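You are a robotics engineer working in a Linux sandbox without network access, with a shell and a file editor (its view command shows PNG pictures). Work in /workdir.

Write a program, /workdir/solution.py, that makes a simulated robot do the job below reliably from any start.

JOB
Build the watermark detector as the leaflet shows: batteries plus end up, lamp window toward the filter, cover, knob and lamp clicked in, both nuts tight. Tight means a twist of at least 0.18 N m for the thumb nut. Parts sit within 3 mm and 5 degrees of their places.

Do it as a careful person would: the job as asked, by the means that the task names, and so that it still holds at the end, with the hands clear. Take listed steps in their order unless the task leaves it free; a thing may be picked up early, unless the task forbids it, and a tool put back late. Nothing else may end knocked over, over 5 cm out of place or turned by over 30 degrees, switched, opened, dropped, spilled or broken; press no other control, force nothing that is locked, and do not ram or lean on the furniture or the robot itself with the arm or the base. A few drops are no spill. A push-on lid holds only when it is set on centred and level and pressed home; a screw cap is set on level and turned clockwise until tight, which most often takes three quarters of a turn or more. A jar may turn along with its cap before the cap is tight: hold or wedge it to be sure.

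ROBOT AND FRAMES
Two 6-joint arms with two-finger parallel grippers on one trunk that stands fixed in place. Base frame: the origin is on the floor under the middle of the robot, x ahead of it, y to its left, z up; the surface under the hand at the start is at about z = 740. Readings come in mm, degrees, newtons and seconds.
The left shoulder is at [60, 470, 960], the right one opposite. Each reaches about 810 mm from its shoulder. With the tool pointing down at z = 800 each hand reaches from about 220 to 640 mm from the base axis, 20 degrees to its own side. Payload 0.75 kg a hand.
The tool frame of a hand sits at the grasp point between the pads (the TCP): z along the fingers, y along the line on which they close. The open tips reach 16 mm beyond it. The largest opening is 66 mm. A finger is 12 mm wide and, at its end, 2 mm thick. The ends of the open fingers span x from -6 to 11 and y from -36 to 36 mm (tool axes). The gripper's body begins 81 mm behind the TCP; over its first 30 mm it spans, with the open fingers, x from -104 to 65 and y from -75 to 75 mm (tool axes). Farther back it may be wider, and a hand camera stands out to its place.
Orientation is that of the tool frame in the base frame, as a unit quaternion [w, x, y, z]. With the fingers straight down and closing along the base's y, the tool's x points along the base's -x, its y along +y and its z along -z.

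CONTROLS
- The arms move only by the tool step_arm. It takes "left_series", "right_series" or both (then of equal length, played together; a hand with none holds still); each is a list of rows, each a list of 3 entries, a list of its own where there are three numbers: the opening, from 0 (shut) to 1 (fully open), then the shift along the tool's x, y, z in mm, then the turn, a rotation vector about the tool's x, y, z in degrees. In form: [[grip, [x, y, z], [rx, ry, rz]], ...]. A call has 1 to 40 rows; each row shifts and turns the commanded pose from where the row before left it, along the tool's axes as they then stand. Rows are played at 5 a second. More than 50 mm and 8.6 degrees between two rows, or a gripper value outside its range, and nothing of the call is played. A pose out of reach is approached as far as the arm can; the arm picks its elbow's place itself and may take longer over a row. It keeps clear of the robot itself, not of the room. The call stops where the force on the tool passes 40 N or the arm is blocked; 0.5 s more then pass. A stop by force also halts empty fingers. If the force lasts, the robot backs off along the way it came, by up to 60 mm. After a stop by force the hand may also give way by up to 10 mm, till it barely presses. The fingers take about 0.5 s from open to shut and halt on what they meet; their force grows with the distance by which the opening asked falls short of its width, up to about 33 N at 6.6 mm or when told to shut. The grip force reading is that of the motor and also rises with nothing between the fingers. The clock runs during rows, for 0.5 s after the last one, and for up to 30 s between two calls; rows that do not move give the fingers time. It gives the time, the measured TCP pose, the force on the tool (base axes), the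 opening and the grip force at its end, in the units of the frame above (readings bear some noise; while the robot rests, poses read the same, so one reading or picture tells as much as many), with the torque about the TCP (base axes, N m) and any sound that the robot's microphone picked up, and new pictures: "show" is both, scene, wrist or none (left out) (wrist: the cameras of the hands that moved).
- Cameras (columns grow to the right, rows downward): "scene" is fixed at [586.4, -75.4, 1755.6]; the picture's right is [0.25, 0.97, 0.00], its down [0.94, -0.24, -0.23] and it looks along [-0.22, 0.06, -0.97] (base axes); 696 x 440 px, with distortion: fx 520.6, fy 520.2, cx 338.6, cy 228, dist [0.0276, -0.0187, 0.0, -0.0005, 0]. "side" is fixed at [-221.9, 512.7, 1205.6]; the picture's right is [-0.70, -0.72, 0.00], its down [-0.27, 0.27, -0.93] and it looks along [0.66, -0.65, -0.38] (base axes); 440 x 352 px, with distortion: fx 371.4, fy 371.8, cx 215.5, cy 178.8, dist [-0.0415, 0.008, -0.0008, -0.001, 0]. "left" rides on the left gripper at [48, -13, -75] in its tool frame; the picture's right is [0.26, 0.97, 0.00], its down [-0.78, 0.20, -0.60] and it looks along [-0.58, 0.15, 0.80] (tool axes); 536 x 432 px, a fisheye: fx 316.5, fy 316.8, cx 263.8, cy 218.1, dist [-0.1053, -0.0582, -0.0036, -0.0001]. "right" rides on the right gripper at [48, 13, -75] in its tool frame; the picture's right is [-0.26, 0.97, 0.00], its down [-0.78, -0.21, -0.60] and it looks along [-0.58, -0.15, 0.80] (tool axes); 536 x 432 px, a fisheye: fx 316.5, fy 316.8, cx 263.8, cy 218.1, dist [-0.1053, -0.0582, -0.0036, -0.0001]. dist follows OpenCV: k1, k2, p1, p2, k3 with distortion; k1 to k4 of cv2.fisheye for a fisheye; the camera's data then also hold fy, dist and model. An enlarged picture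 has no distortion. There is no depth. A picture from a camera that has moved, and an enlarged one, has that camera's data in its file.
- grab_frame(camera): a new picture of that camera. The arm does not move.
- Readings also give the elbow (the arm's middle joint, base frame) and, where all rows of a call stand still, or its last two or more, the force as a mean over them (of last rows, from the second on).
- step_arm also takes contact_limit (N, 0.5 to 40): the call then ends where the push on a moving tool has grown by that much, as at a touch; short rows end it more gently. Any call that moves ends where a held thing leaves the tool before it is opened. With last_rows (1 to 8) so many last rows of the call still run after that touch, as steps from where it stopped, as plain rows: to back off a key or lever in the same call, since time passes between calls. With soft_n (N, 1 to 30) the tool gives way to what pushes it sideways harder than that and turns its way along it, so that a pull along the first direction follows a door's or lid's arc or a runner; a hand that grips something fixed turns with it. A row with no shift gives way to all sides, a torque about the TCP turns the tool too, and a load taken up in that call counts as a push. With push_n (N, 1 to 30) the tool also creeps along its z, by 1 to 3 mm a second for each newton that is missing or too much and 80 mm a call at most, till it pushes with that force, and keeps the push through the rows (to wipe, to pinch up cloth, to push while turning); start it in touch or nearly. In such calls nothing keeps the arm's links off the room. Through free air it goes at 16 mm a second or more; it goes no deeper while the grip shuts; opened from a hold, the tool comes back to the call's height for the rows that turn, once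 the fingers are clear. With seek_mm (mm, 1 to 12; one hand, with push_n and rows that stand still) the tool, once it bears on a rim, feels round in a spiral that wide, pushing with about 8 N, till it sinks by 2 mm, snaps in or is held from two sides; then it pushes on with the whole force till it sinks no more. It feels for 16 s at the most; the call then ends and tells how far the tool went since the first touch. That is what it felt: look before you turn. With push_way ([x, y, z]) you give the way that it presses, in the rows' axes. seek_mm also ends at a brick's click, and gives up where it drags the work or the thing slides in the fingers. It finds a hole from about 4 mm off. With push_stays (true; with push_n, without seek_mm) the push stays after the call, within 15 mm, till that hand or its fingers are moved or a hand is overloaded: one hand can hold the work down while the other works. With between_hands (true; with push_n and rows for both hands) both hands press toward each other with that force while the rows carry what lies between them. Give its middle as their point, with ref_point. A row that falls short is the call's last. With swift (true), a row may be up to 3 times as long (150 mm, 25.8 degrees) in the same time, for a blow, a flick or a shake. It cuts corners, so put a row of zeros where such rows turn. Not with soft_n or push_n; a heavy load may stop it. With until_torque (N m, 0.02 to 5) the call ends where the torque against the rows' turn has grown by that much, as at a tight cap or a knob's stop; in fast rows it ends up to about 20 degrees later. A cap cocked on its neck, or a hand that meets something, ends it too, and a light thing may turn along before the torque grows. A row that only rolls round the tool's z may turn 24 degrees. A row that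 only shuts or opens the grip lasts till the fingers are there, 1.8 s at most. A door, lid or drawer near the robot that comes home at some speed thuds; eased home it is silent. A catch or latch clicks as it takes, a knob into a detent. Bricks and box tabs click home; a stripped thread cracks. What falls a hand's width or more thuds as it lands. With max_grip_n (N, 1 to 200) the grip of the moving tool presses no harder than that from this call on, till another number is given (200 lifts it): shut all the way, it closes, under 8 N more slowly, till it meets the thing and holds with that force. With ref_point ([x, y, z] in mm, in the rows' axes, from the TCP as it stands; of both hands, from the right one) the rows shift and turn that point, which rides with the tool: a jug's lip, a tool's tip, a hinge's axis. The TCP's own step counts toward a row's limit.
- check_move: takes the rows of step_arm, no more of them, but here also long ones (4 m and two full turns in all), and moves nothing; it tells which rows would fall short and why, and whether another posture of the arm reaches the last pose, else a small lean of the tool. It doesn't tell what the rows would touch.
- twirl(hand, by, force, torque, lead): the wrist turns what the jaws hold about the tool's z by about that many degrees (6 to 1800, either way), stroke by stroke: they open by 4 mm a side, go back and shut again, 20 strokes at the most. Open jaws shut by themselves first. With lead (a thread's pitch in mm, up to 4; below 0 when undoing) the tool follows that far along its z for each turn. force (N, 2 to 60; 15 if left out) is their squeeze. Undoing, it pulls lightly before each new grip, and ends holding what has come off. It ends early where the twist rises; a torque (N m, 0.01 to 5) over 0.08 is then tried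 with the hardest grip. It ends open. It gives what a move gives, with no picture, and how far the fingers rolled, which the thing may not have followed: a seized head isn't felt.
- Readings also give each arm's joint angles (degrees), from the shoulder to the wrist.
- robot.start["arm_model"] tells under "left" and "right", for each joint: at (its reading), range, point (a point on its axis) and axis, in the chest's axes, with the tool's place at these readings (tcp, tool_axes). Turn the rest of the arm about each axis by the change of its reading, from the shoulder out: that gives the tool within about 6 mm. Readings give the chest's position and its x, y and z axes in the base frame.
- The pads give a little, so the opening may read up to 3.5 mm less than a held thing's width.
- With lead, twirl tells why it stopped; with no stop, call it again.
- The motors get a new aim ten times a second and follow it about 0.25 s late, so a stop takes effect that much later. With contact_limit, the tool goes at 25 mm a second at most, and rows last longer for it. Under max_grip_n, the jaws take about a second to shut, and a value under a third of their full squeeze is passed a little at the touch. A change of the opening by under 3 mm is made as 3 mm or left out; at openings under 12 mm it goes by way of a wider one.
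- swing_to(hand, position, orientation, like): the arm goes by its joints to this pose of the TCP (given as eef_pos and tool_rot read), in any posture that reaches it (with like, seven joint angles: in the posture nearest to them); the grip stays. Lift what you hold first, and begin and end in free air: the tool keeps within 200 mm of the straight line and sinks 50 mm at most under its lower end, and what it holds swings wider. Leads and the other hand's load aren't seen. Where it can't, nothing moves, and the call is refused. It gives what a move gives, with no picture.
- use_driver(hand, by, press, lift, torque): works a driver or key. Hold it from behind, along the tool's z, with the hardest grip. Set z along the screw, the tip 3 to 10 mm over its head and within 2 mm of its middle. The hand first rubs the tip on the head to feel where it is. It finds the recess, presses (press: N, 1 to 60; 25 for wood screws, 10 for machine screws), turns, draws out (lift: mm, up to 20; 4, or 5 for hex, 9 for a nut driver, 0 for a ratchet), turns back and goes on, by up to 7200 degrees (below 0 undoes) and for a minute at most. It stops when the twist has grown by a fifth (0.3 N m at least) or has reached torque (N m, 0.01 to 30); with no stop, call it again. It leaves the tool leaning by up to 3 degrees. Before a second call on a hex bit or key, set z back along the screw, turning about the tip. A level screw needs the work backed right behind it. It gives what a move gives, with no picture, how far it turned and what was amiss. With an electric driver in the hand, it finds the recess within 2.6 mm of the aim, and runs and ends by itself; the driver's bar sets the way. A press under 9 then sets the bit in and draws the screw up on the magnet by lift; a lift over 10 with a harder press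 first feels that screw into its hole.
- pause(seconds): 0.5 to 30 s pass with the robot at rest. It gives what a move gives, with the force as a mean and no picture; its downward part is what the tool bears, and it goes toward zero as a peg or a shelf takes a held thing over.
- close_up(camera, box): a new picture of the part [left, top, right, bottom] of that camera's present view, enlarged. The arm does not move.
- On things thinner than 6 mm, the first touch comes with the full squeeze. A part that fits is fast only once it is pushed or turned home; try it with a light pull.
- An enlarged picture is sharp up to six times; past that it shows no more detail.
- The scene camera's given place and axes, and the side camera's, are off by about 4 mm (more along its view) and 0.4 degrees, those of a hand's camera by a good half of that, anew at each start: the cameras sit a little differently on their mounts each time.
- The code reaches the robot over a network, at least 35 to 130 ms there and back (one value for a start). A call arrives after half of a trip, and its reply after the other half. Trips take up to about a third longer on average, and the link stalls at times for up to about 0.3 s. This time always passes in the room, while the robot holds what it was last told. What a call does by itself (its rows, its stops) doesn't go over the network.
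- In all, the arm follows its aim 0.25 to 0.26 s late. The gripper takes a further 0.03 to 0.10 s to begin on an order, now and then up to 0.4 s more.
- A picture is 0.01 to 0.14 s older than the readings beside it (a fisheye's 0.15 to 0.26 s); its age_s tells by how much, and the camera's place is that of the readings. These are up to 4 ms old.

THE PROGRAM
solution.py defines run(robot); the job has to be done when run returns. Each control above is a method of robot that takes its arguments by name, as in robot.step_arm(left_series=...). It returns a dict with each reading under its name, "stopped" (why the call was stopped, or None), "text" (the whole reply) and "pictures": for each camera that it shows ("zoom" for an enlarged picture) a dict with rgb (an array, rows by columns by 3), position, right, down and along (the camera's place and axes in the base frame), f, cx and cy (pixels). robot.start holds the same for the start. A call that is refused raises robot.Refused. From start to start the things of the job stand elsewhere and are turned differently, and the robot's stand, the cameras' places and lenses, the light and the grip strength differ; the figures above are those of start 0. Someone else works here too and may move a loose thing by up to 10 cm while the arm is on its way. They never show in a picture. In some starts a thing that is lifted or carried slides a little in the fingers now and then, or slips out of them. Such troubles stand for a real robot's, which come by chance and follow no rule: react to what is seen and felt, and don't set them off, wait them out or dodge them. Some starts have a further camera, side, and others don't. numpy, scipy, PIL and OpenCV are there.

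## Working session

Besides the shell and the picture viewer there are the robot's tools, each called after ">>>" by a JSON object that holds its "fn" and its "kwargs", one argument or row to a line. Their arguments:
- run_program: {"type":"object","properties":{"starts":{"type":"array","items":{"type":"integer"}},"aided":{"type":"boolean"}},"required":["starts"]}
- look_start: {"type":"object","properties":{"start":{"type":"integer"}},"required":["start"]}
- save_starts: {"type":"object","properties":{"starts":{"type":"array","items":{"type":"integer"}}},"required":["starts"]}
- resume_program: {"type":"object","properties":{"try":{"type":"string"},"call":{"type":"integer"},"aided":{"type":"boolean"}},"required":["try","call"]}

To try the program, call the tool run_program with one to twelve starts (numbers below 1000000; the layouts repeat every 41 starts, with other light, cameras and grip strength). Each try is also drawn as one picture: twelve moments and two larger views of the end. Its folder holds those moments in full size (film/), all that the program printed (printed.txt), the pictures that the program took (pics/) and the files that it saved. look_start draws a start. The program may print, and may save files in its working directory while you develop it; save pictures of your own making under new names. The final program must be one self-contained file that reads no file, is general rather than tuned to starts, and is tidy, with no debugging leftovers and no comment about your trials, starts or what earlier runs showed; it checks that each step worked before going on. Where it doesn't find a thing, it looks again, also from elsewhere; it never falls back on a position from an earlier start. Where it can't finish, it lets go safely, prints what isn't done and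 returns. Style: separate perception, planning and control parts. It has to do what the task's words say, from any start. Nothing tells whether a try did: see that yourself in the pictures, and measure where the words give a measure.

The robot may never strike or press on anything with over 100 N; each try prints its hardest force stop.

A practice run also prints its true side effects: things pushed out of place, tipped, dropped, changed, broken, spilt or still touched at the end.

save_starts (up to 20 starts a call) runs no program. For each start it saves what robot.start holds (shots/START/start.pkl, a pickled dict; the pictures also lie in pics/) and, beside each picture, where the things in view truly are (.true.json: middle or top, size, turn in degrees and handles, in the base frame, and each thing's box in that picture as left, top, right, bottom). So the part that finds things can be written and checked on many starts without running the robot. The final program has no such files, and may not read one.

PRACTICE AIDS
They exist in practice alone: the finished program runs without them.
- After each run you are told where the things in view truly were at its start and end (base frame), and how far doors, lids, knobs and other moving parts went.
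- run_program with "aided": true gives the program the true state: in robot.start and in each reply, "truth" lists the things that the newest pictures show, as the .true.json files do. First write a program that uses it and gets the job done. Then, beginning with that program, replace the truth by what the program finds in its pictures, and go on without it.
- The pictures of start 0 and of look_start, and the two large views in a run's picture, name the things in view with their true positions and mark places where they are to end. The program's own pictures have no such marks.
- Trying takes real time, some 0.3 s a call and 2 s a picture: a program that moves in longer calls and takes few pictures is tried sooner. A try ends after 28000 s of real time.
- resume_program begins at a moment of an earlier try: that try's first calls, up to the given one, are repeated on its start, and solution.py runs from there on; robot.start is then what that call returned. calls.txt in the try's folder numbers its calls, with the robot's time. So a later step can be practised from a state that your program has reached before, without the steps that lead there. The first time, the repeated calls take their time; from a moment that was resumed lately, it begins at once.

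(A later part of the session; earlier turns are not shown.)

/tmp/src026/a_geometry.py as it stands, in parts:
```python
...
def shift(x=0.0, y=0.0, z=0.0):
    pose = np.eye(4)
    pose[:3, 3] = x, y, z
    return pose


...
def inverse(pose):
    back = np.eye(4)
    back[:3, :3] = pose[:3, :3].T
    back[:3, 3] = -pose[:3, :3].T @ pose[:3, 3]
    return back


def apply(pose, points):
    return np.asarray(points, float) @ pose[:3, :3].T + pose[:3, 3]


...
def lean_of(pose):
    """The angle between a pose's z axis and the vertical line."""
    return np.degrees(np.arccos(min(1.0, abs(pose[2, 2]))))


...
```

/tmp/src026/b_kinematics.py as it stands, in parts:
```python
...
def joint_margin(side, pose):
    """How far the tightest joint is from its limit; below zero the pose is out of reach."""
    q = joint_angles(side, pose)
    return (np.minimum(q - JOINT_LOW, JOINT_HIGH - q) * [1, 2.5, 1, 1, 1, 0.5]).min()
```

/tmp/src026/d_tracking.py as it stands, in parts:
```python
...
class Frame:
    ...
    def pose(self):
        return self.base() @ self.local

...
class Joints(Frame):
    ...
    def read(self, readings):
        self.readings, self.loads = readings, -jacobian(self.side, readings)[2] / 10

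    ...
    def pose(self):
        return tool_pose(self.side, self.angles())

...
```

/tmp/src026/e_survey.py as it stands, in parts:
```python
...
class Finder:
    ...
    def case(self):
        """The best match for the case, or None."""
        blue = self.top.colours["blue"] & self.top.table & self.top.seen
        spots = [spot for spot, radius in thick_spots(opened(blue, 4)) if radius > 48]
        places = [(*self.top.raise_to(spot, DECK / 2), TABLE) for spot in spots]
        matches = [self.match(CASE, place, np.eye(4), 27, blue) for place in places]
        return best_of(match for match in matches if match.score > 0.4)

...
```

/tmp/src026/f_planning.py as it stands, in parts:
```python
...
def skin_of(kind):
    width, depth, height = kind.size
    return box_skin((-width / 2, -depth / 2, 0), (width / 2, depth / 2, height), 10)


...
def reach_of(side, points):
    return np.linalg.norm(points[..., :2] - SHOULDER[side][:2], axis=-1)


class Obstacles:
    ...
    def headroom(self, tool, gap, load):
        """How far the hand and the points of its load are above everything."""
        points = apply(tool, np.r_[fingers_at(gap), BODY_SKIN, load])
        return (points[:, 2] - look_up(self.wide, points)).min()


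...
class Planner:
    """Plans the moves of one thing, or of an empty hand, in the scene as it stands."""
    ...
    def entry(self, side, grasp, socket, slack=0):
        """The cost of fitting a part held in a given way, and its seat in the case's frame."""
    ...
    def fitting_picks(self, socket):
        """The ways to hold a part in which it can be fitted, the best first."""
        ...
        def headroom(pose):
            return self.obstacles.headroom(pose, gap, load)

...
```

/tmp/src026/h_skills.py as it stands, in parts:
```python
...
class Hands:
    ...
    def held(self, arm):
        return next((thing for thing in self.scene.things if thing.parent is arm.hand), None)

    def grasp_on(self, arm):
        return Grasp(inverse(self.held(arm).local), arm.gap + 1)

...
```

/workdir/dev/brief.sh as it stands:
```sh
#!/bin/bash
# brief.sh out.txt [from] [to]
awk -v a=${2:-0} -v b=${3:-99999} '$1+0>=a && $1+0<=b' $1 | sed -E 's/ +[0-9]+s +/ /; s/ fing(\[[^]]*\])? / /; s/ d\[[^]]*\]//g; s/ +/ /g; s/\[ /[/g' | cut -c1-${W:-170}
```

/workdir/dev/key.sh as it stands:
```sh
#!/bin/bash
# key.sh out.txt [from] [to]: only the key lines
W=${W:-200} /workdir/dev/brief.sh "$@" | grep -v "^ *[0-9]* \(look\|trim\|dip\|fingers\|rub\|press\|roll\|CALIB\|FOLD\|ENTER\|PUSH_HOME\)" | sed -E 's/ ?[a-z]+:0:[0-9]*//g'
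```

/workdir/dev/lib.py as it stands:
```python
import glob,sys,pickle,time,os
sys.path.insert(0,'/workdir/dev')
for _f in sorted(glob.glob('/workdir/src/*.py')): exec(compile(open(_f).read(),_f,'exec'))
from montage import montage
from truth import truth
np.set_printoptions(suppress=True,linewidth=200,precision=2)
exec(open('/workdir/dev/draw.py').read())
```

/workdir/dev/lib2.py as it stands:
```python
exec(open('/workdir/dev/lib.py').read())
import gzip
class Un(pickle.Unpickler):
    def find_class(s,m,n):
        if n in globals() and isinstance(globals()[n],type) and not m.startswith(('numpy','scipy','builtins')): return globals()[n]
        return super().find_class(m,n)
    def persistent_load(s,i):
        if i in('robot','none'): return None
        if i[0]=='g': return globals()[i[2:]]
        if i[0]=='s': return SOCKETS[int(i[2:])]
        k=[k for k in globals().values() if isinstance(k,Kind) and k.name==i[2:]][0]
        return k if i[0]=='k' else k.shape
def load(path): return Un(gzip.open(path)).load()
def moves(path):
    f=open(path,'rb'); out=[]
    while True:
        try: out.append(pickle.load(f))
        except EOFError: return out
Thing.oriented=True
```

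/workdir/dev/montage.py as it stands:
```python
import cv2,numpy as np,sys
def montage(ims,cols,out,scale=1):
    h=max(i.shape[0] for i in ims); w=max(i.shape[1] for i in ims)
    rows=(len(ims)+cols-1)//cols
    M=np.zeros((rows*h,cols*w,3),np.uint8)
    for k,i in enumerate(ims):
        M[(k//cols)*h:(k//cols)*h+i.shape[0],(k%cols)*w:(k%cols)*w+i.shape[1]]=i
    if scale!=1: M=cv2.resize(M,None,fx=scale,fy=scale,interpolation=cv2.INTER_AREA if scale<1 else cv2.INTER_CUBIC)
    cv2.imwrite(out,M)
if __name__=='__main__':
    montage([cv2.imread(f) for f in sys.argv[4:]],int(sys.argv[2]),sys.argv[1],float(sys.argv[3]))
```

```bash
cd /workdir && for s in 24 25 27 28 31; do echo == $s; grep -n -B7 -A5 'TROUBLE' runs/026_start$s/out.txt | cut -d- -f2- | cut -c1-190; done | head -150
```

```text
== 24
 291   367s    rub knob moved [-0.1  -0.49 -0.  ] F [-1.  -2.2  3.6]
 292   368s    dip 5.9 moved [-0.  -0.  -0.1] F [0.7 0.3 6.3]
 294   369s    look r fing case[0.97] d[ 0.1 -0.  -0.1] seen2 knob[0.0, 0.0, 0.82] d[-0.  -0.  -0.  -0.1  0.   0. ] incase[-67.  -37.9  44.8] lean0.5 yaw-75.1 TRUE[-67.7 -36.8] z42.0 t4
 295   371s    rub knob moved [-0.02 -0.14 -0.  ] F [1.1 6.  6.7]
 296   372s    dip 5.8 moved [0.01 0.02 0.01] F [1.6 5.7 7.2]
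 298   373s    look r fing case[0.97] d[ 0.1 -0.1  0.1] seen2 knob[0.82] d[-0.  -0.   0.  -0.1  0.   0. ] incase[-66.8 -38.   44.7] lean0.6 yaw-75.0 TRUE[-67.7 -36.8] z42.0 t4
 299   375s    rub knob moved [-0.32 -0.45  0.04] F [0.6 1.6 7. ]
162: 300   377s    TROUBLE the dimmer knob does not go in
 300   377s  FREE_HAND right
 304   381s   look r fing case[0.96] d[-0.4 -0.3  0.1] seen2 knob[0.82] d[-0.  -0.   0.   0.   0.1 -0. ] incase[-68.6 -35.1 101.6] lean1.1 yaw-74.6 TRUE[-69.6 -33.8] z98.0 t6
 304   381s   SET_DOWN right
 307   387s    look r fing case[0.0, 0.0] d[-0.4  0.7  0.8] seen1 knob[0.88] d[ 0.  -0.  -0.1  0.1 -0.4  0. ]
 310   392s    dip 4.0 moved [ 1.23  0.92 -0.01] F [-4.6 -4.3 10.2]
== 25
 200   277s     trim [-1.28 -0.91  0.17] -> [-1.28 -0.91  0.17] n 0 h 1.1
 203   280s     look l fing[0.99] case[0.0, 0.0] d[-0.3  0.3 -0.1] seen1 cover[0.99] d[ 0.1 -0.   0.4  0.1  0.   0. ]
 206   283s     trim [-0.82  1.46 -0.02] -> [0.38 0.35 0.04] n 3 h 2.3
 207   284s     fingers 0 -> 34.6 F [-3.3  0.4  0.4]
 210   288s     look l fing case[0.0, 0.0] d[-0.3  0.1 -0.1] seen1 cover[1.0] d[ 0.7 -0.   0.2  0.1 -0.  -0.1]
 211   288s    SET_DOWN left cover None
 212   292s     TEXT step_arm stopped in row 8 (left hand): the held thing left the tool Tz -0.01 -0.04
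113: 212   292s     TROUBLE stopped in row 8 (left hand): the held thing left the tool; the commanded pose is now the measured one
 212   292s  FREE_HAND left
 213   293s   lose cover [641.29 355.88 862.97]
 214   294s  SURVEY
 227   301s   adopt cover 0.91  tilt 90 z 757
 227   301s   survey block:0:2 bridg:0:3 nut:0:4 lamp:0:4 carri:0:1 nut:0:2 filte:0:5 plate:0:1 cover:3:6 ODD [('battery cover', [740.0, 328.0, 757.0], 90)]
-
 360   520s    trim [ 0.55 -0.67 -0.03] -> [ 0.35  0.04 -0.21] n 5 h 4.6
 361   520s    dip 9.6 moved [ -0.74  -1.13 -12.3 ] F [-1.3 -1.2  0.1]
 363   522s    look r fing case[0.94] d[-0.3 -0.2 -0.1] seen2 plate[0.91] d[ 0.2 -0.  -0.  -0.1  0.4  0.2] incase[ 22.8 -14.8  48. ] lean0.6 yaw0.4 TRUE[ 22.3 -14.6] z47.0 t1
 363   522s   PUSH_HOME right plate [ 22. -14.  32.]
 366   527s    dip 4.0 moved [-0.05  0.17 -1.52] F [ -7.8 -10.6   3.3]
 367   528s    dip 4.0 moved [ 0.18  0.09 -0.26] F [-1.5 -3.4 13.3]
 370   530s    look r fing case[0.94] d[-0.4  0.   0. ] seen1 plate[0.0, 0.0, 0.0, 0.0] d[-0.  0.  0. -0.  0.  0.] incase[ 21.4 -13.4  32.3] lean0.4 yaw0.1 TRUE[ 21.2 -13.6] z32.0 t0
197: 370   530s    TROUBLE the anvil plate is not where it was
 370   530s  FREE_HAND right
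 374   534s   look r fing case[0.95] d[0.4 0.4 0.1] seen2 plate[0.87] d[ 0.1  0.   0.1  0.2 -0.2 -0.1] incase[ 20.6 -12.9  66.3] lean0.9 yaw-0.1 TRUE[ 20.2 -12.6] z66.0 t0
 374   534s   SET_DOWN right
201: 374   534s    TROUBLE the right arm has no free path
 374   534s  FREE_HAND right
 378   540s   look r fing case[0.95] d[-0.1 -0.4  0.4] seen2 plate[0.0, 0.0, 0.79] d[ 0.  -0.  -0.1 -0.2 -0.2 -0.1] incase[ 21.  -12.5  94.5] lean0.9 yaw-0.2 TRUE[ 20.2 -11.6] z93.0 t0
 378   540s   SET_DOWN right
 381   549s    look r fing case[0.87] d[ 0.  -0.4  1.1] seen2 plate[0.0, 0.0, 0.79] d[-0.   0.   0.1 -0.2  0.1 -0.2]
 384   554s    dip 4.0 moved [ 0.16  0.06 -0.09] F [-0.9  1.   8.6]
-
 439   626s    look r fing[0.88] case[0.87] d[-1.   1.5 -2.6] seen2 carri[0.9] d[ 0.3  0.2  0.9  0.1 -0.3  0.1]
 440   628s    trim [-0.69 -0.93  0.17] -> [-0.69 -0.93  0.17] n 0 h 2.1
 443   631s    look r fing[0.95] case[0.87] d[-0.4 -0.3 -0.4] seen2 carri[0.94] d[ 0.1  0.  -0.2  0.  -0.1 -0.1]
 444   633s    trim [ 0.83  0.27 -0.14] -> [-0.08  0.63 -0.02] n 1 h 0.8
 445   634s    fingers 0 -> 43.2 F [-5.4 -1.7  1.1]
 448   637s    look r fing case[0.8] d[-0.1 -0.5 -0.3] seen2 carri[0.87] d[-0.2 -1.6 -0.2 -0.4  0.1 -0.4]
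 449   637s   ENTER right carri [ 22. -14.  44.]
239: 449   637s    TROUBLE the right arm has no free path
 449   637s  FREE_HAND right
 453   643s   look r fing case[0.0, 0.71] d[-8.4  5.6  2.4] seen2 carri[0.87] d[-0.   0.  -0.   0.2  0.1  0.3]
 453   643s   SET_DOWN right
 456   650s    look r fing case[0.87] d[  0.1 -12.1   2.3] seen2 carri[0.87] d[-0.1 -0.1  0.   0.1 -0.2 -0.2]
 459   655s    dip 4.0 moved [ 0.31  0.81 -0.19] F [-2.  -4.4  7.7]
== 27
 125   201s    fingers 66 -> 65.9 F [ 0.4  2.2 -0.8]
 128   205s    look r fing[0.99] case[0.88] d[ 1.5 -0.3 -0.7] seen1
 128   205s  GATHER
 128   205s  FIT batte
 128   205s   TAKE left batte w26 lean10 direct1
 133   219s    look l fing[0.98] case[0.0, 0.0] d[ 1.2 -0.6  0.3] seen0 batte[0.0, 0.0, 0.0] d[-2.3  0.5 -0.4  0.1  0.1  0.1]
 133   219s    lose batte [454.72 233.13 765.  ]
73: 133   219s    TROUBLE the battery is not where it was
 133   219s  FREE_HAND left
 135   223s  SURVEY
 144   227s   adopt batte 0.89  tilt 0 z 765
 144   227s   survey bridg:0:2 carri:0:2 cover:0:2 block:0:2 knob:0:3 nut:0:2 filte:0:2 batte:0:2 lamp:0:2 nut:0:3 plate:0:3 batte:0:2 ODD []
 144   227s  FIT batte
== 28
 201   282s    look l fing case[0.89] d[0.2 0.1 0. ] seen2 batte[0.93] d[-0.4  0.1 -0.  -0.   0.8 -0.1] incase[-65.5   5.9  18.4] lean0.6 yaw44.9 TRUE[-64.8   5.9] z18.0 t0
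 203   285s   fingers 33 -> 32.6 F [ 0.3  0.  -1.5]
 206   288s   look l fing[0.99] case[0.93] d[-0.4 -0.2  0. ] seen2 batte[0.86] d[ 1.  -0.4 -0.  -0.2 -0.1  0. ] incase[-65.3   6.2  18. ] lean0.2 yaw45.0 TRUE[-64.8   5.9] z18.0 t0
 206   288s  FIT knob
 206   288s   TAKE right knob w22 lean0 direct1
 211   298s    look r fing[0.75] case[0.0, 0.0] d[ 0.6 -0.3  0.4] seen0 knob[0.0, 0.0, 0.0] d[ 0.1 -0.4 -0.  -0.1 -0.1  0.1]
 211   298s    lose knob [ 464.73 -196.08  748.01]
115: 211   298s    TROUBLE the dimmer knob is not where it was
 211   298s  FREE_HAND right
 213   303s  SURVEY
 222   307s   adopt knob 1.00  tilt 0 z 748
 222   307s   survey bridg:0:7 block:0:6 nut:0:8 nut:0:6 filte:0:7 cover:0:5 lamp:0:7 carri:0:8 plate:0:8 knob:0:7 ODD []
 222   307s  FIT knob
== 31
 235   329s    look r fing case[0.98] d[-0.1  0.5 -0. ] seen2 plate[0.0, 0.0, 0.81] d[ 0.1  0.1  0.1  0.3 -1.  -0. ] incase[ 24.1 -14.1  56. ] lean1.3 yaw0.3 TRUE[ 24.7 -14.2] z55.0 t1
 236   331s    rub plate moved [-2.06 -2.5  -4.69] F [5.  4.7 1.9]
 237   332s    dip 0.3 moved [-0.01 -0.08 -0.19] F [3.9 4.5 2.1]
 239   333s    look r fing case[0.97] d[ 0.2 -0.2 -0.1] seen2 plate[1.0] d[ 0.5 -0.1  0.3  0.2 -3.9 -0.5] incase[ 21.3 -14.7  51.2] lean4.2 yaw0.1 TRUE[ 21.8 -14.4] z49.0 t4
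 239   333s   PUSH_HOME right plate [ 22. -14.  32.]
 242   339s    dip 4.0 moved [ 0.07  0.1  -0.19] F [-6.4 -6.5 10. ]
 245   341s    look r fing case[0.95] d[-0.2 -0.1 -0. ] seen1 plate[0.0, 0.0, 0.0, 0.0] d[-0.  0. -0. -0.  0. -0.] incase[ 22.5 -13.3  32.3] lean0.2 yaw0.2 TRUE[ 23.1 -12.9] z32.0 t0
130: 245   341s    TROUBLE the anvil plate is not where it was
 245   341s  FREE_HAND right
 249   346s   look r fing case[0.94] d[-0.2 -0.3  0.2] seen2 plate[0.87] d[-0.1  0.1  0.1  0.3  0.3  0.3] incase[ 23.6 -12.5  65.3] lean0.5 yaw0.6 TRUE[ 24.5 -12.8] z65.0 t0
 249   346s   SET_DOWN right
 252   354s    look r fing case[0.86] d[-1.   2.5 -0.5] seen2 plate[0.87] d[ 0.1 -0.2  0.  -0.5 -0.1 -0.5]
 255   359s    dip 4.0 moved [ 0.13  0.09 -0.  ] F [-0.6  0.6  9.2]
-
 507   697s    look l fing case[1.0] d[ 0.1  0.  -0.1] seen2 lamp[1.0] d[ 0.   0.5  0.   0.8 -0.   0.1] incase[21.9 42.2 18.4] lean0.3 yaw0.2 TRUE[22.6 42.4] z18.0 t1
 509   699s   fingers 47 -> 46.8 F [0.6 0.1 0.1]
 512   702s   look l fing[0.99] case[0.99] d[-0.3 -0.5 -0.3] seen2 lamp[1.0] d[-0.5 -0.3  0.4 -0.2 -0.1 -0.1] incase[22.  42.  18.2] lean0.2 yaw-0.0 TRUE[22.6 42.4] z18.0 t1
 512   702s  FIT bridg
 512   702s   TAKE right bridg w44 lean20 direct1
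 517   714s    look r fing[0.97] case[0.75] d[2.7 2.2 0.6] seen1 bridg[0.0, 0.0, 0.0] d[-1.7  1.3 -1.7 -0.1 -0.1  0.1]
 517   714s    lose bridg [ 450.28 -220.6   744.49]
267: 517   714s    TROUBLE the pressure bridge is not where it was
 517   714s  FREE_HAND right
 519   718s  SURVEY
 524   722s   adopt bridg 1.00  tilt 0 z 745
 524   722s   survey nut:0:3 nut:0:2 bridg:0:3 ODD []
 524   722s  FIT bridg
```

```bash
cd /workdir && python3 dev/montage.py view/a.png 2 1 runs/026_start25/ov/0370.jpg runs/026_start31/ov/0245.jpg && dev/key.sh runs/026_start25/out.txt 340 520 | cut -c1-170; grep -c . /dev/null; for r in 022 026; do grep -h -A12 'PUSH_HOME.*plate' runs/${r}_start*/out.txt | grep 'look.*plate' | sed -E 's/.*(plate\[[^]]*\]).*(incase\[[^]]*\]).*/\1 \2/' | tr '\n' ';'; done
```

```text
 370 TROUBLE the anvil plate is not where it was
 370 FREE_HAND right
 374 SET_DOWN right
 374 TROUBLE the right arm has no free path
 374 FREE_HAND right
 378 SET_DOWN right
 389 SURVEY
 399 survey ODD []
 399 FIT plate
 399 TAKE left plate w44 lean0 direct1
 434 FIT carri
 434 TAKE right carri w44 lean20 direct1
 449 TROUBLE the right arm has no free path
 449 FREE_HAND right
 453 SET_DOWN right
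 464 SURVEY
 473 survey ODD []
 473 FIT carri
 473 TAKE left carri w44 lean0 direct1
 518 FIT block
 518 TAKE right block w44 lean20 direct1
0
plate[1.0] incase[ 22.5 -13.9  32.6];plate[0.95] incase[ 22.5 -14.   32.1];plate[0.92] incase[ 22.9 -14.2  32.8];plate[0.96] incase[ 22.5 -14.1  32.1];plate[1.0] incase[ 22.2 -14.8  32.7];plate[1.0] incase[ 22.5 -14.7  32.2];plate[0.93] incase[ 22.1 -14.1  33. ];plate[1.0] incase[ 22.7 -14.7  32.2];plate[0.73] incase[ 22.6 -14.1  32.6];plate[0.88] incase[ 22.8 -14.3  32.2];plate[1.0] incase[ 21.5 -13.7  32.5];plate[0.95] incase[ 21.4 -13.6  32.2];plate[0.82] incase[ 22.3 -13.5  33.5];plate[1.0] incase[ 22.7 -13.4  32.3];plate[0.91] incase[ 21.8 -14.8  33. ];plate[0.97] incase[ 21.7 -14.7  32.3];plate[1.0] incase[ 20.7 -13.2  33.3];plate[1.0] incase[ 21.7 -13.5  32.1];plate[0.94] incase[ 21.4 -13.6  32.7];plate[1.0] incase[ 21.6 -13.6  32.2];plate[0.94] incase[ 23.1 -13.4  32.8];plate[0.98] incase[ 22.8 -13.5  32.3];plate[0.0, 0.0, 0.0, 0.0] incase[ 21.4 -13.4  32.3];plate[0.87] incase[ 20.6 -12.9  66.3];plate[0.0, 0.0, 0.79] incase[ 21.  -12.5  94.5]; 381   549s    look r fing case[0.87] d[ 0.  -0.4  1.1] seen2 plate[0.0, 0.0, 0.79] d[-0.   0.   0.1 -0.2  0.1 -0.2];plate[0.0, 0.0, 0.72] incase[ 21.9 -13.7  33.1];plate[0.96] incase[ 22.3 -13.5  32.2];plate[0.85] incase[ 21.8 -13.3  32.7];plate[0.94] incase[ 21.8 -13.5  32. ];plate[0.9] incase[ 22.3 -14.9  34. ];plate[0.98] incase[ 21.8 -14.7  32.3];plate[1.0] incase[ 22.4 -13.4  32.6];plate[0.98] incase[ 22.1 -13.4  32.2];plate[0.92] incase[ 21.6 -14.7  32.9];plate[0.91] incase[ 21.3 -14.4  32.1];plate[1.0] incase[ 22.  -13.4  32.6];plate[1.0] incase[ 22.2 -13.4  32.2];plate[0.0, 0.0, 0.0, 0.0] incase[ 22.5 -13.3  32.3];plate[0.87] incase[ 23.6 -12.5  65.3]; 252   354s    look r fing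 case[0.86] d[-1.   2.5 -0.5] seen2 plate[0.87] d[ 0.1 -0.2  0.  -0.5 -0.1 -0.5]; 260   364s    look r fing[0.96] case[0.9] d[ 0.  -0.3 -0. ] seen2 plate[0.99] d[ 0.1  0.2  0.3 -0.   0.1  0.3];plate[1.0] incase[ 20.9 -14.8  32.8];plate[1.0] incase[ 21.5 -14.5  31.9];plate[0.95] incase[ 22.  -13.9  32.5];plate[0.98] incase[ 21.7 -14.   32.1];plate[1.0] incase[ 22.  -13.2  32.6];plate[1.0] incase[ 21.8 -13.2  32.3];
```

View /workdir/view/a.png

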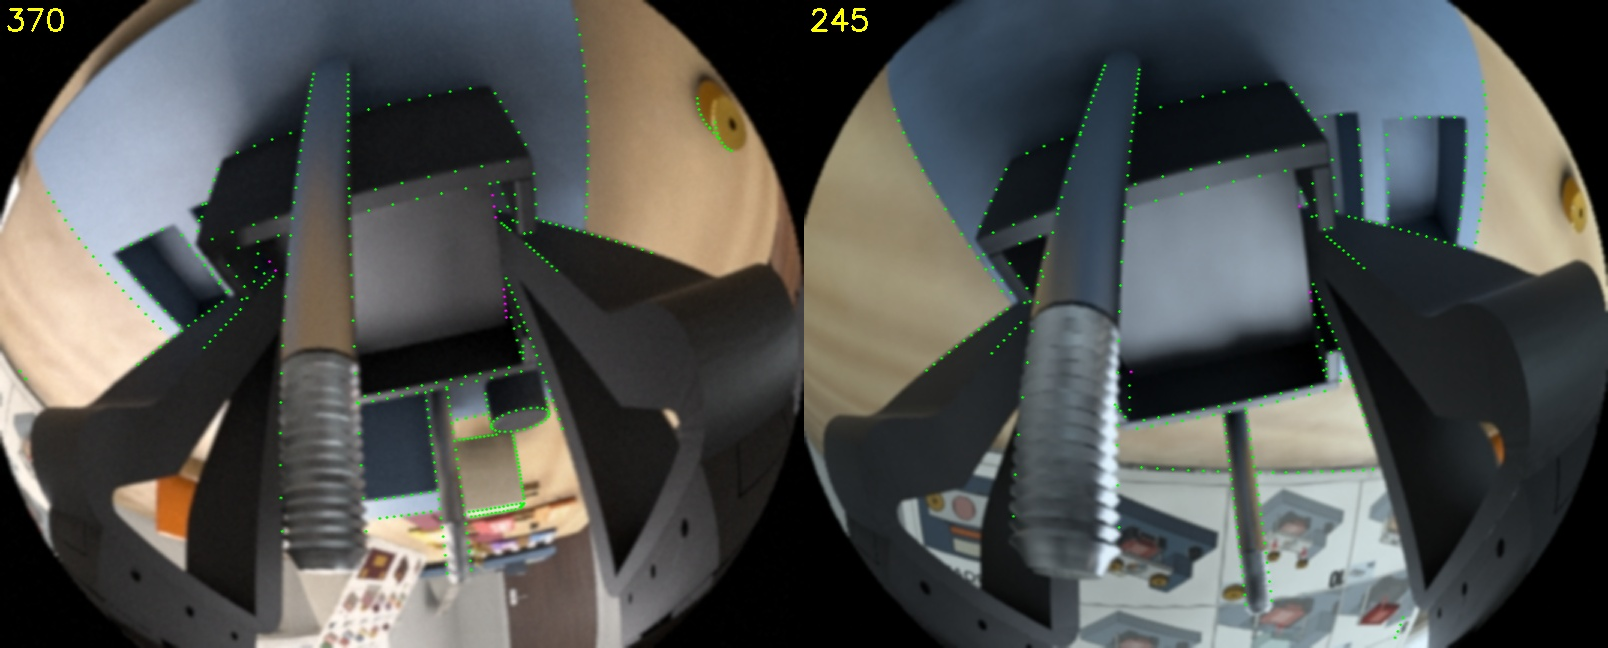

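```bash
cd /workdir && cat src/d_tracking.py
```

```text
# ======================================================================================
# Perception: pictures, and one Kalman filter over the arms, the cameras and the things
# ======================================================================================

CAMERA_MOUNT = {"left": [48, -13, -75, -31.17, -23.95, 72.44],
                "right": [48, 13, -75, -25.67, -33.39, 100.8]}

# A doubt is a standard deviation for each freedom of a frame.
MOUNT_DOUBT = [2.0, 2.0, 2.5, 0.2, 0.2, 0.2]
OFFSET_DOUBT = [1.0, 1.0, 1.0, 2.0, 2.0, 2.0]
SAG_DOUBT = [0.0, 0.6, 0.8, 0.8, 0.8, 0.0]
HAND_PLAY = np.array([1.0, 1.0, 1.0, 0.25, 0.25, 0.25])

WOOD_HUE, WOOD_LIGHT = np.array([0.15, 0.23], np.float32), 4.9
PIXEL_NOISE, MODEL_NOISE = 0.4, 0.15
DIRECTIONS = 8


def on_table(spread, twist):
    """The doubt about a thing that stands flat on something."""
    return [spread, spread, 0.05, 0.05, 0.05, twist]


def in_space(spread, twist):
    """The doubt about a thing that may shift and turn in all ways."""
    return [spread] * 3 + [twist] * 3


def tones_of(rgb):
    """Log red over green, log green over blue, and log green."""
    red, green, blue = np.moveaxis(np.log(np.asarray(rgb, np.float32) + 6), -1, 0)
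    return np.stack([red - green, green - blue, green], axis=-1)


def colours_of(rgb, wood):
    """For each colour name, which pixels may be of it; `wood` is the tone of the table."""
    tones = tones_of(rgb) - wood
    red, yellow, light = tones[..., 0] + WOOD_HUE[0], tones[..., 1] + WOOD_HUE[1], tones[..., 2]
    grey = (abs(red) < 0.08) & (abs(yellow) < 0.12)
    brown = (red > 0.075) & (red < 0.33) & (yellow > np.maximum(0.12, 0.9 * red)) & (yellow < 0.42)
    return {
        "wood": brown & (light > -1.3),
        "blue": (yellow < 0.06) & (red + yellow < np.where(light < -0.4, 0.07, -0.09)),
        "red": (red > 0.33) & (yellow < 0.55 * red),
        "orange": (red > 0.19) & (yellow > 0.9 * red) & (red + yellow > 0.5),
        "yellow": (yellow > 0.5) & (red < 0.5 * yellow),
        "brass": (yellow > np.where(light > 0.35, 0.1, 0.4)) & (red < 0.55 * yellow),
        "green": (red < -0.05) & (yellow > 0.15),
        "grey": grey,
        "glare": light > 0.2,
        "dark": grey & (light < 0.1) | (light < -0.6) & (abs(red - 0.1) < 0.2) & (yellow < 0.35),
        "pale": (abs(red - 0.05) < 0.12) & (abs(yellow - 0.12) < 0.18) & (light > -0.7),
        "clear": (abs(red) < 0.11) & (abs(yellow - 0.11) < 0.13) & (abs(light) < 0.45),
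    }


class View:
    """One picture, with its lens and the frame of the camera that took it."""

    def __init__(self, picture, camera):
        self.camera = camera
        self.image = cv2.GaussianBlur(picture["rgb"].astype(np.float32), (0, 0), 0.8)
        self.focal = np.array([picture["f"], picture.get("fy", picture["f"])])
        self.centre = np.array([picture["cx"], picture["cy"]])
        self.dist = np.array(picture.get("dist", np.zeros(4)))
        self.fisheye = picture.get("model") == "fisheye"
        self.valid = np.zeros(self.image.shape[:2], bool)
        self.valid[4:-4, 4:-4] = True
        if self.fisheye:
            rows, columns = np.indices(self.valid.shape)
            radii = np.hypot(columns - self.centre[0], rows - self.centre[1])
            self.valid &= radii < 0.8 * self.focal[0]
        steepness = np.linalg.norm(self.slopes()[0], axis=2)
        self.grain = max(0.5, float(np.median(steepness[self.valid])))
        self._edge_maps = {}

    def slopes(self):
        return [cv2.Sobel(self.image, -1, 1 - k, k) / 8 for k in (0, 1)]

    def pixels(self, points):
        """Where points of the camera's frame show."""
        flat = points[:, :2] / np.maximum(points[:, 2:], 1.0)
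        square = (flat**2).sum(axis=1, keepdims=True) + 1e-12
        if self.fisheye:
            angle = np.arctan(np.sqrt(square))
            bent = angle * np.polyval([*self.dist[::-1], 1.0], np.minimum(angle, 1.05) ** 2)
            flat = flat * bent / np.sqrt(square)
        else:
            flat = flat * np.polyval([self.dist[1], self.dist[0], 1.0], np.minimum(square, 1.5))
        return flat * self.focal + self.centre

    def project(self, points):
        return self.pixels(apply(inverse(self.camera.pose()), np.atleast_2d(points)))

    def cells(self, pixels):
        """Row and column indices, kept inside the picture."""
        whole = np.rint(pixels.clip(-1, 9999)).astype(np.int16)
        height, width = self.valid.shape
        return whole[..., 1].clip(0, height - 1), whole[..., 0].clip(0, width - 1)

    def colours_at(self, points):
        return self.image[self.cells(self.project(points))]

    def edge_layers(self):
        """For each direction, how clearly each pixel lies on an edge across that direction."""
        across, down = self.slopes()
        steep = [np.linalg.norm(across * np.cos(angle) + down * np.sin(angle), axis=2)
                 for angle in np.linspace(0, np.pi, DIRECTIONS, endpoint=False, dtype=np.float32)]
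        layers = []
        for k, layer in enumerate(steep):
            rival = np.maximum(1.5 * steep[k - DIRECTIONS // 2], cv2.blur(layer, (9, 9)))
            clear = np.clip((layer - rival - self.grain) / (2 + self.grain), 0, 1) * self.valid
            layers.append(cv2.dilate((255 * clear).astype(np.uint8), np.ones((3, 3))))
        return layers

    def edge_maps(self, blur):
        if blur not in self._edge_maps:
            layers = [cv2.GaussianBlur(layer, (0, 0), blur) for layer in self.edge_layers]
            self._edge_maps[blur] = np.array(layers)
        return self._edge_maps[blur]

    def edge_scores(self, pixels, normals, rates, steps, blur):
        """How well pixels lie on edges after each of many steps, which move them at given rates."""
        angles = np.arctan2(normals[:, 1], normals[:, 0])
        layers = np.rint(angles / np.pi * DIRECTIONS).astype(int) % DIRECTIONS
        scores = []
        for some in np.array_split(steps, 1 + len(steps) // 700):
            moved = pixels + (some @ rates.reshape(-1, steps.shape[1]).T).reshape(len(some), -1, 2)
            nearness = self.edge_maps(blur)[(layers, *self.cells(moved))]
            scores.append(np.minimum(nearness * (max(1.0, blur / 1.8) / 255), 1.0).mean(axis=1))
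        return np.concatenate(scores)

    def sample(self, pixels):
        return cv2.remap(self.image, pixels.astype(np.float32), None, cv2.INTER_CUBIC,
                         borderMode=cv2.BORDER_REPLICATE)

    def nearest_edges(self, pixels, normals, spread):
        """The distance along each normal to the likeliest edge, and how clear that edge is."""
        reach = np.ceil(2.5 * spread) + 2
        steps = np.arange(-reach, reach + 0.1, 0.5)
        places = pixels[:, None] + steps[:, None] * normals[:, None]
        sideways = (normals[:, ::-1] * [1, -1])[:, None]
        profile = sum(self.sample(places + k * sideways) for k in (-1.5, 0.0, 1.5)) / 3
        steep = np.linalg.norm(profile[:, 2:] - profile[:, :-2], axis=2)
        before, here, after = steep[:, :-2], steep[:, 1:-1], steep[:, 2:]
        peak = (here > before) & (here >= after)
        bend = np.minimum(before - 2 * here + after, -1e-6)
        offsets = steps[2:-2] + peak * 0.25 * (before - after) / bend
        clear = peak * np.clip((here - 1.5 * self.grain) / (2.5 + self.grain), 0, 1)
        merit = clear * here**0.3 * np.exp(-0.22 * (offsets / spread) ** 2)
        best = np.arange(len(pixels)), merit.argmax(axis=1)
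        return offsets[best], clear[best]


class Frame:
    """A pose within a parent frame. The filter shifts and turns it along the parent's axes."""
    freedoms = 6

    def __init__(self, parent, local):
        self.parent, self.local, self.slot = parent, local, None

    def base(self):
        return self.parent.pose() if self.parent else np.eye(4)

    def pose(self):
        return self.base() @ self.local

    def pivot(self, local):
        """The point of the parent frame about which it turns."""
        return local[:3, 3]

    def moved(self, local, step):
        return shift(*self.pivot(local)) @ pose_of(step) @ shift(*-self.pivot(local)) @ local

    def twists(self):
        """How the world's origin would shift, and the world turn, with each freedom."""
        base = self.base()
        spins, pivot = np.radians(base[:3, :3]), apply(base, self.pivot(self.local))
        return np.block([[base[:3, :3], np.cross(pivot, spins.T).T], [np.zeros((3, 3)), spins]])

    def chain(self):
        return [self] + (self.parent.chain() if self.parent else [])


class Joints(Frame):
    """An arm whose joints lie off their readings by an offset and by a sag under gravity."""
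    freedoms = 12

    def __init__(self, side):
        super().__init__(None, np.zeros(self.freedoms))
        self.side, self.readings, self.loads = side, np.zeros(6), np.zeros(6)

    def read(self, readings):
        self.readings, self.loads = readings, -jacobian(self.side, readings)[2] / 10

    def angles(self):
        return self.readings + self.local[:6] + self.local[6:] * self.loads

    def readings_for(self, pose):
        angles = joint_angles(self.side, pose)
        return angles - self.local[:6] + self.local[6:] * jacobian(self.side, angles)[2] / 10

    def pose(self):
        return tool_pose(self.side, self.angles())

    def moved(self, local, step):
        return local + step

    def twists(self):
        rates = jacobian(self.side, self.angles())
        spins = np.radians(rates[3:])
        twists = np.r_[rates[:3] + np.cross(self.pose()[:3, 3], spins.T).T, spins]
        return np.c_[twists, twists * self.loads]


class Thing(Frame):
    """A thing that lies loose (no parent), is in a hand or is fitted to another thing.

    It is `oriented` once it is known which way its mark faces.
    """

    def __init__(self, kind, parent, local):
        super().__init__(parent, local)
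        self.kind, self.shape = kind, kind.shape
        self.oriented = kind.mark is None

    def pivot(self, local):
        return PAD if isinstance(self.parent, Hand) else local[:3, 3]

    def middle(self):
        return apply(self.pose(), self.kind.middle)

    def top(self):
        return apply(self.pose(), self.shape.corners())[:, 2].max()

    def bottom(self):
        return apply(self.pose(), self.shape.corners())[:, 2].min()

    def lies_flat(self):
        """Whether it has one of its faces on the table, or on the floor of the filter's stand."""
        return abs(self.pose()[2, :3]).max() > 0.999 and self.bottom() < TABLE + 2 * STAND_FLOOR


class Hand(Frame):
    """The true tool frame, which has some play about where the joints put it."""

    def __init__(self, side):
        super().__init__(Joints(side), np.eye(4))
        self.side, self.joints = side, self.parent
        self.camera = Frame(self, pose_of(CAMERA_MOUNT[side]))
        self.shape, self.seen_at = fingers_shape(FULL_GAP), np.zeros(6)

    def readings_for(self, pose):
        return self.joints.readings_for(pose @ inverse(self.local))


class Tracker:
    """Keeps all frames with their covariance, and corrects them by the edges in pictures."""

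    def __init__(self):
        self.covariance, self.frames, self.things = np.zeros((0, 0)), [], []
        self.random = np.random.default_rng(0)
        self.hands = {side: Hand(side) for side in SIDES}
        for hand in self.hands.values():
            self.add(hand.joints, OFFSET_DOUBT + SAG_DOUBT)
            self.add(hand, HAND_PLAY)
            self.add(hand.camera, MOUNT_DOUBT)

    def add(self, frame, doubt):
        frame.slot = len(self.covariance) + np.arange(frame.freedoms)
        self.covariance = np.pad(self.covariance, (0, frame.freedoms))
        self.frames.append(frame)
        if isinstance(frame, Thing):
            self.things.append(frame)
        self.loosen(frame, doubt)
        return frame

    def remove(self, thing):
        self.things.remove(thing)
        self.frames.remove(thing)
        self.covariance = np.delete(np.delete(self.covariance, thing.slot, 0), thing.slot, 1)
        for frame in self.frames:
            frame.slot = frame.slot - thing.freedoms * (frame.slot[0] > thing.slot[0])

    def loosen(self, frame, doubt):
        self.covariance[frame.slot, frame.slot] += np.square(doubt)

    def attach(self, thing, parent, doubt, pose=None):
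        """Makes a thing ride on another frame from now on."""
        pose = thing.pose() if pose is None else pose
        thing.parent = parent
        thing.local = inverse(thing.base()) @ pose
        self.covariance[thing.slot, :] = self.covariance[:, thing.slot] = 0.0
        self.loosen(thing, doubt)

    def renew_play(self, hand):
        """Forgets a hand's play as far as the arm has moved since its last picture."""
        kept = 0.97 * np.exp(-np.linalg.norm(hand.joints.readings - hand.seen_at) / 25)
        hand.local, hand.seen_at = pose_of(kept * six_of(hand.local)), hand.joints.readings
        self.covariance[hand.slot, :] *= kept
        self.covariance[:, hand.slot] *= kept
        self.loosen(hand, HAND_PLAY * np.sqrt(1 - kept**2))

    def snapshot(self):
        return self.covariance.copy(), {frame: frame.local for frame in self.frames}

    def restore(self, snapshot):
        """Goes back to a snapshot, and forgets the things that were added since."""
        self.covariance, self.frames = snapshot[0].copy(), list(snapshot[1])
        self.things[:] = [frame for frame in self.frames if isinstance(frame, Thing)]
        for frame, local in snapshot[1].items():
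            frame.local = local

    def in_sight(self, view, body, points):
        """Which of a body's own points show in a view."""
        pose, eye = body.pose(), view.camera.pose()[:3, 3]
        world = apply(pose, points)
        shown = view.valid[view.cells(view.project(world))]
        bearings = unit(world - eye)
        for screen in dict.fromkeys(self.things + [body, view.camera.parent or body]):
            place = screen.pose()
            outline = unit(apply(place, screen.shape.corners()) - eye)
            axis = unit(outline.mean(axis=0))
            behind = shown & (bearings @ axis > (outline @ axis).min() - 0.002)
            if behind.any():
                back = inverse(place)
                for solid in screen.shape.solids:
                    shown[behind] &= ~solid.hides(apply(back, world[behind]), apply(back, eye),
                                                  -0.15 if screen is body else 0.8)
        return shown

    def visible_edges(self, view, body):
        points, tangents = body.shape.edges((inverse(body.pose()) @ view.camera.pose())[:3, 3])
        shown = self.in_sight(view, body, points)
        return points[shown], tangents[shown]

    def wood_near(self, view, point):
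        """The tone of the bare table round a point, which tells the colour of the light there."""
        rings = np.concatenate([ring(radius, 24) for radius in np.geomspace(25, 300, 16)])
        around = np.c_[rings + point[:2], np.full(len(rings), TABLE)]
        around = around[self.in_sight(view, Thing(TABLE_TOP, None, np.eye(4)), around)][:90]
        if not len(around):
            return np.r_[WOOD_HUE, WOOD_LIGHT]
        return np.median(tones_of(view.colours_at(around)), axis=0)

    def colour_score(self, view, thing):
        """The share of a thing's visible patches that have the colour they should."""
        eye = (inverse(thing.pose()) @ view.camera.pose())[:3, 3]
        patches = [(colour, point) for colour, normal, points in thing.shape.patches
                   for point in points if unit(eye - point) @ normal > 0.12]
        if not patches:
            return 0.0
        points = np.array([point for _, point in patches])
        wood = self.wood_near(view, thing.middle())
        colours = colours_of(view.colours_at(apply(thing.pose(), points)), wood)
        right = np.array([colours[colour][k] for k, (colour, _) in enumerate(patches)])
        shown = self.in_sight(view, thing, points) & (right | ~colours["glare"])
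        return right[shown].sum() / max(shown.sum(), 2)

    def mark_vote(self, view, thing):
        """1 if a thing's mark shows where it should, -1 if not, and 0 if the view cannot tell."""
        points, tangents = thing.kind.mark.edges(eye=None)
        shown = self.in_sight(view, thing, points)
        if shown.sum() < 0.5 * len(points):
            return 0
        pixels, normals, _, _ = self.linearise(view, thing, points[shown], tangents[shown])
        if min(cv2.minAreaRect(pixels.astype(np.float32))[1]) < 5:
            return 0
        offsets, clear = view.nearest_edges(pixels, normals, 1.0)
        share = np.mean((abs(offsets) < 1.5) & (clear == 1))
        return int(share > 0.6) - int(share < 0.36)

    def linearise(self, view, body, points, tangents):
        """The pixels and normals of edge points, and how they change.

        Also returns the pixels' rates with a twist of the body against the camera,
        and that twist's rates with the filter's state.
        """
        pose, to_camera = body.pose(), inverse(view.camera.pose())
        world = apply(pose, points)
        pixels = view.pixels(apply(to_camera, world))
        nudged = [view.pixels(apply(to_camera, world + step)) for step in 0.1 * np.eye(3)]
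        rates = np.stack([10 * (moved - pixels) for moved in nudged], axis=2)
        along = unit(np.einsum("nij,nj->ni", rates, tangents @ pose[:3, :3].T))
        rates = np.concatenate([rates, np.cross(world[:, None], rates)], axis=2)
        twists = np.zeros((6, len(self.covariance)))
        for frame in set(body.chain()) ^ set(view.camera.chain()):
            twists[:, frame.slot] = frame.twists() * (1 if frame in body.chain() else -1)
        return pixels, along[:, ::-1] * [-1, 1], rates, twists

    def linearise_all(self, view, edges):
        """The same for the edges of several bodies, each of which has a twist of its own."""
        each = [self.linearise(view, body, *edges[body]) for body in edges]
        pixels, normals, rates, twists = zip(*each)
        rates = block_diag(*[rate.reshape(-1, 6) for rate in rates]).reshape(-1, 2, 6 * len(edges))
        return np.concatenate(pixels), np.concatenate(normals), rates, np.concatenate(twists)

    def search(self, view, pixels, normals, rates, covariance):
        """Tries many twists within a covariance; returns the one that best lays pixels on edges."""
        values, vectors = np.linalg.eigh(covariance)
        root = vectors * np.sqrt(values.clip(0))
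        some = slice(None, None, max(1, len(pixels) // 110))
        moves = (rates[some] @ root).reshape(-1, len(root))
        values, vectors = np.linalg.eigh(moves.T @ moves / len(moves))
        values, vectors = values[-6:].clip(1e-9), vectors[:, -6:]
        root, moves = root @ vectors, moves @ vectors
        count = int(np.clip(40 * np.sqrt(1 + values / 3).prod(), 300, 9000))
        tries = np.r_[np.zeros((1, 6)), 1.3 * self.random.standard_normal((count, 6))]
        for blur in (4.0, 4.0, 2.0, 2.0, 2.0):
            scores = view.edge_scores(pixels[some], normals[some], moves, tries, blur)
            best = tries[np.argsort(0.002 * (tries**2).sum(axis=1) - scores)[:25]]
            strides = np.minimum(0.5, 0.35 * blur / np.sqrt(values))
            steps = strides * self.random.standard_normal((600, 6))
            tries = np.r_[best, np.repeat(best, 24, axis=0) + steps]
        return root @ best[0]

    def edges_in(self, view, bodies):
        """The visible edges of those bodies that show enough of them."""
        edges = {body: self.visible_edges(view, body) for body in bodies}
        return {body: edges[body] for body in bodies if len(edges[body][0]) >= 16}

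    def align(self, view, body, doubt=0.0, needed=0.55, search=True, riders=()):
        """Fits a body and its riders to a view, by an iterated update of the filter.

        Returns the share of their edges that match. If that is less than needed, or if the fit
        is out of all proportion to the doubts, it changes nothing and returns 0.
        """
        edges = self.edges_in(view, [body, *riders])
        if not edges:
            return 0.0
        before = self.snapshot()
        self.loosen(body, doubt)
        for rider in riders:
            self.loosen(rider, on_table(0.1, 0.1))
        pixels, normals, rates, twists = self.linearise_all(view, edges)
        prior, gain = twists @ self.covariance @ twists.T, self.covariance @ twists.T
        involved = {*riders, *body.chain(), *view.camera.chain()}

        def move(pull, frames):
            for frame in frames:
                frame.local = frame.moved(before[1][frame], gain[frame.slot] @ pull)

        pull = np.zeros(len(prior))
        if search and (rates @ prior * rates).sum(axis=(1, 2)).mean() > 2.5**2:
            twist = self.search(view, pixels, normals, rates, prior)
            pull = np.linalg.pinv(prior, rcond=1e-14) @ twist
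        for k, spread in enumerate((2.5, 1.8, 1.3, 1.0, 0.8, 0.8)):
            move(pull, involved)
            if k in (0, 3):
                shown = self.edges_in(view, edges)
                edges.update(shown)
            pixels, normals, rates, _ = self.linearise_all(view, edges)
            offsets, clear = view.nearest_edges(pixels, normals, spread)
            rows = np.einsum("ni,nij->nj", normals, rates)
            shifts = rows.reshape(len(rows), -1, 6)[..., :3]
            noise = PIXEL_NOISE**2 + MODEL_NOISE**2 * (shifts**2).sum(axis=(1, 2))
            counts = np.array([len(points) for points, _ in edges.values()])
            weights = np.repeat(np.minimum(0.5, 50 / counts), counts) * clear / noise
            weights /= (1 + (offsets / (1.5 * spread)) ** 2) ** 2
            information = rows.T @ (rows * weights[:, None])
            blend = np.linalg.inv(np.eye(len(prior)) + information @ prior)
            pull = blend @ (rows.T @ (weights * offsets) + information @ prior @ pull)
        share = np.mean((offsets**2 < 6 * noise) & (clear > 0.25))
        if not shown or share < needed or pull @ prior @ pull > 40 * np.sqrt(len(edges)):
            self.restore(before)
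            return 0.0
        move(pull, self.frames)
        self.covariance -= gain @ blend @ information @ gain.T
        self.covariance = (self.covariance + self.covariance.T) / 2
        return share
```

```bash
cd /workdir && cat > /tmp/p.py <<'EOF'
exec(open('/workdir/dev/lib2.py').read())
job,(arm,)=load('runs/026_start25/st/0449_free_hand.pkl'); sc=job.scene; part=job.hands.held(arm)
socket=[s for s in SOCKETS if s.kind is part.kind][0]
P=Planner(sc,part); cost,seat=P.entry(arm.side,job.hands.grasp_on(arm),socket,3); print(cost)
print([(round(p.cost,1),p.side,round(lean_of(p.grasp.tool))) for p in P.fitting_picks(socket)])
end=sc.case.pose()@shift(z=socket.mouth-socket.seat+20)@seat@inverse(part.local)
ld=apply(part.local,skin_of(part.kind)); hr=lambda p:P.obstacles.headroom(p,arm.gap,ld)
print(end[:3,3],hr(end),[round(joint_margin(arm.side,shift(z=z)@end),1) for z in range(-30,90,10)],hr(arm.hand.pose()), reach_of(arm.side,end[:3,3]))
EOF
python3 /tmp/p.py; grep -h "free path" runs/02[2-6]_start*/printed.txt | wc -l; grep -l "free path" runs/0*_start*/printed.txt
```

```text
0.13953130744962353
[(np.float64(0.0), 'left', 0), (np.float64(0.0), 'left', 0), (np.float64(0.5), 'left', 10), (np.float64(0.5), 'left', 10), (np.float64(0.5), 'left', 10), (np.float64(0.5), 'left', 10), (np.float64(2.0), 'left', 20), (np.float64(2.0), 'left', 20), (np.float64(2.0), 'left', 20), (np.float64(2.0), 'left', 20), (np.float64(2.4), 'right', 20), (np.float64(2.4), 'right', 20), (np.float64(2.5), 'right', 20), (np.float64(2.5), 'right', 20)]
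[413.33  78.72 837.19] 13.896759189965223 [np.float64(10.8), np.float64(12.2), np.float64(13.4), np.float64(13.8), np.float64(12.2), np.float64(10.2), np.float64(7.3), np.float64(2.8), np.float64(-2.8), np.float64(-2.8), np.float64(-2.8), np.float64(-2.8)] 25.887680967667166 652.6407572791375
2
runs/026_start25/printed.txt
```

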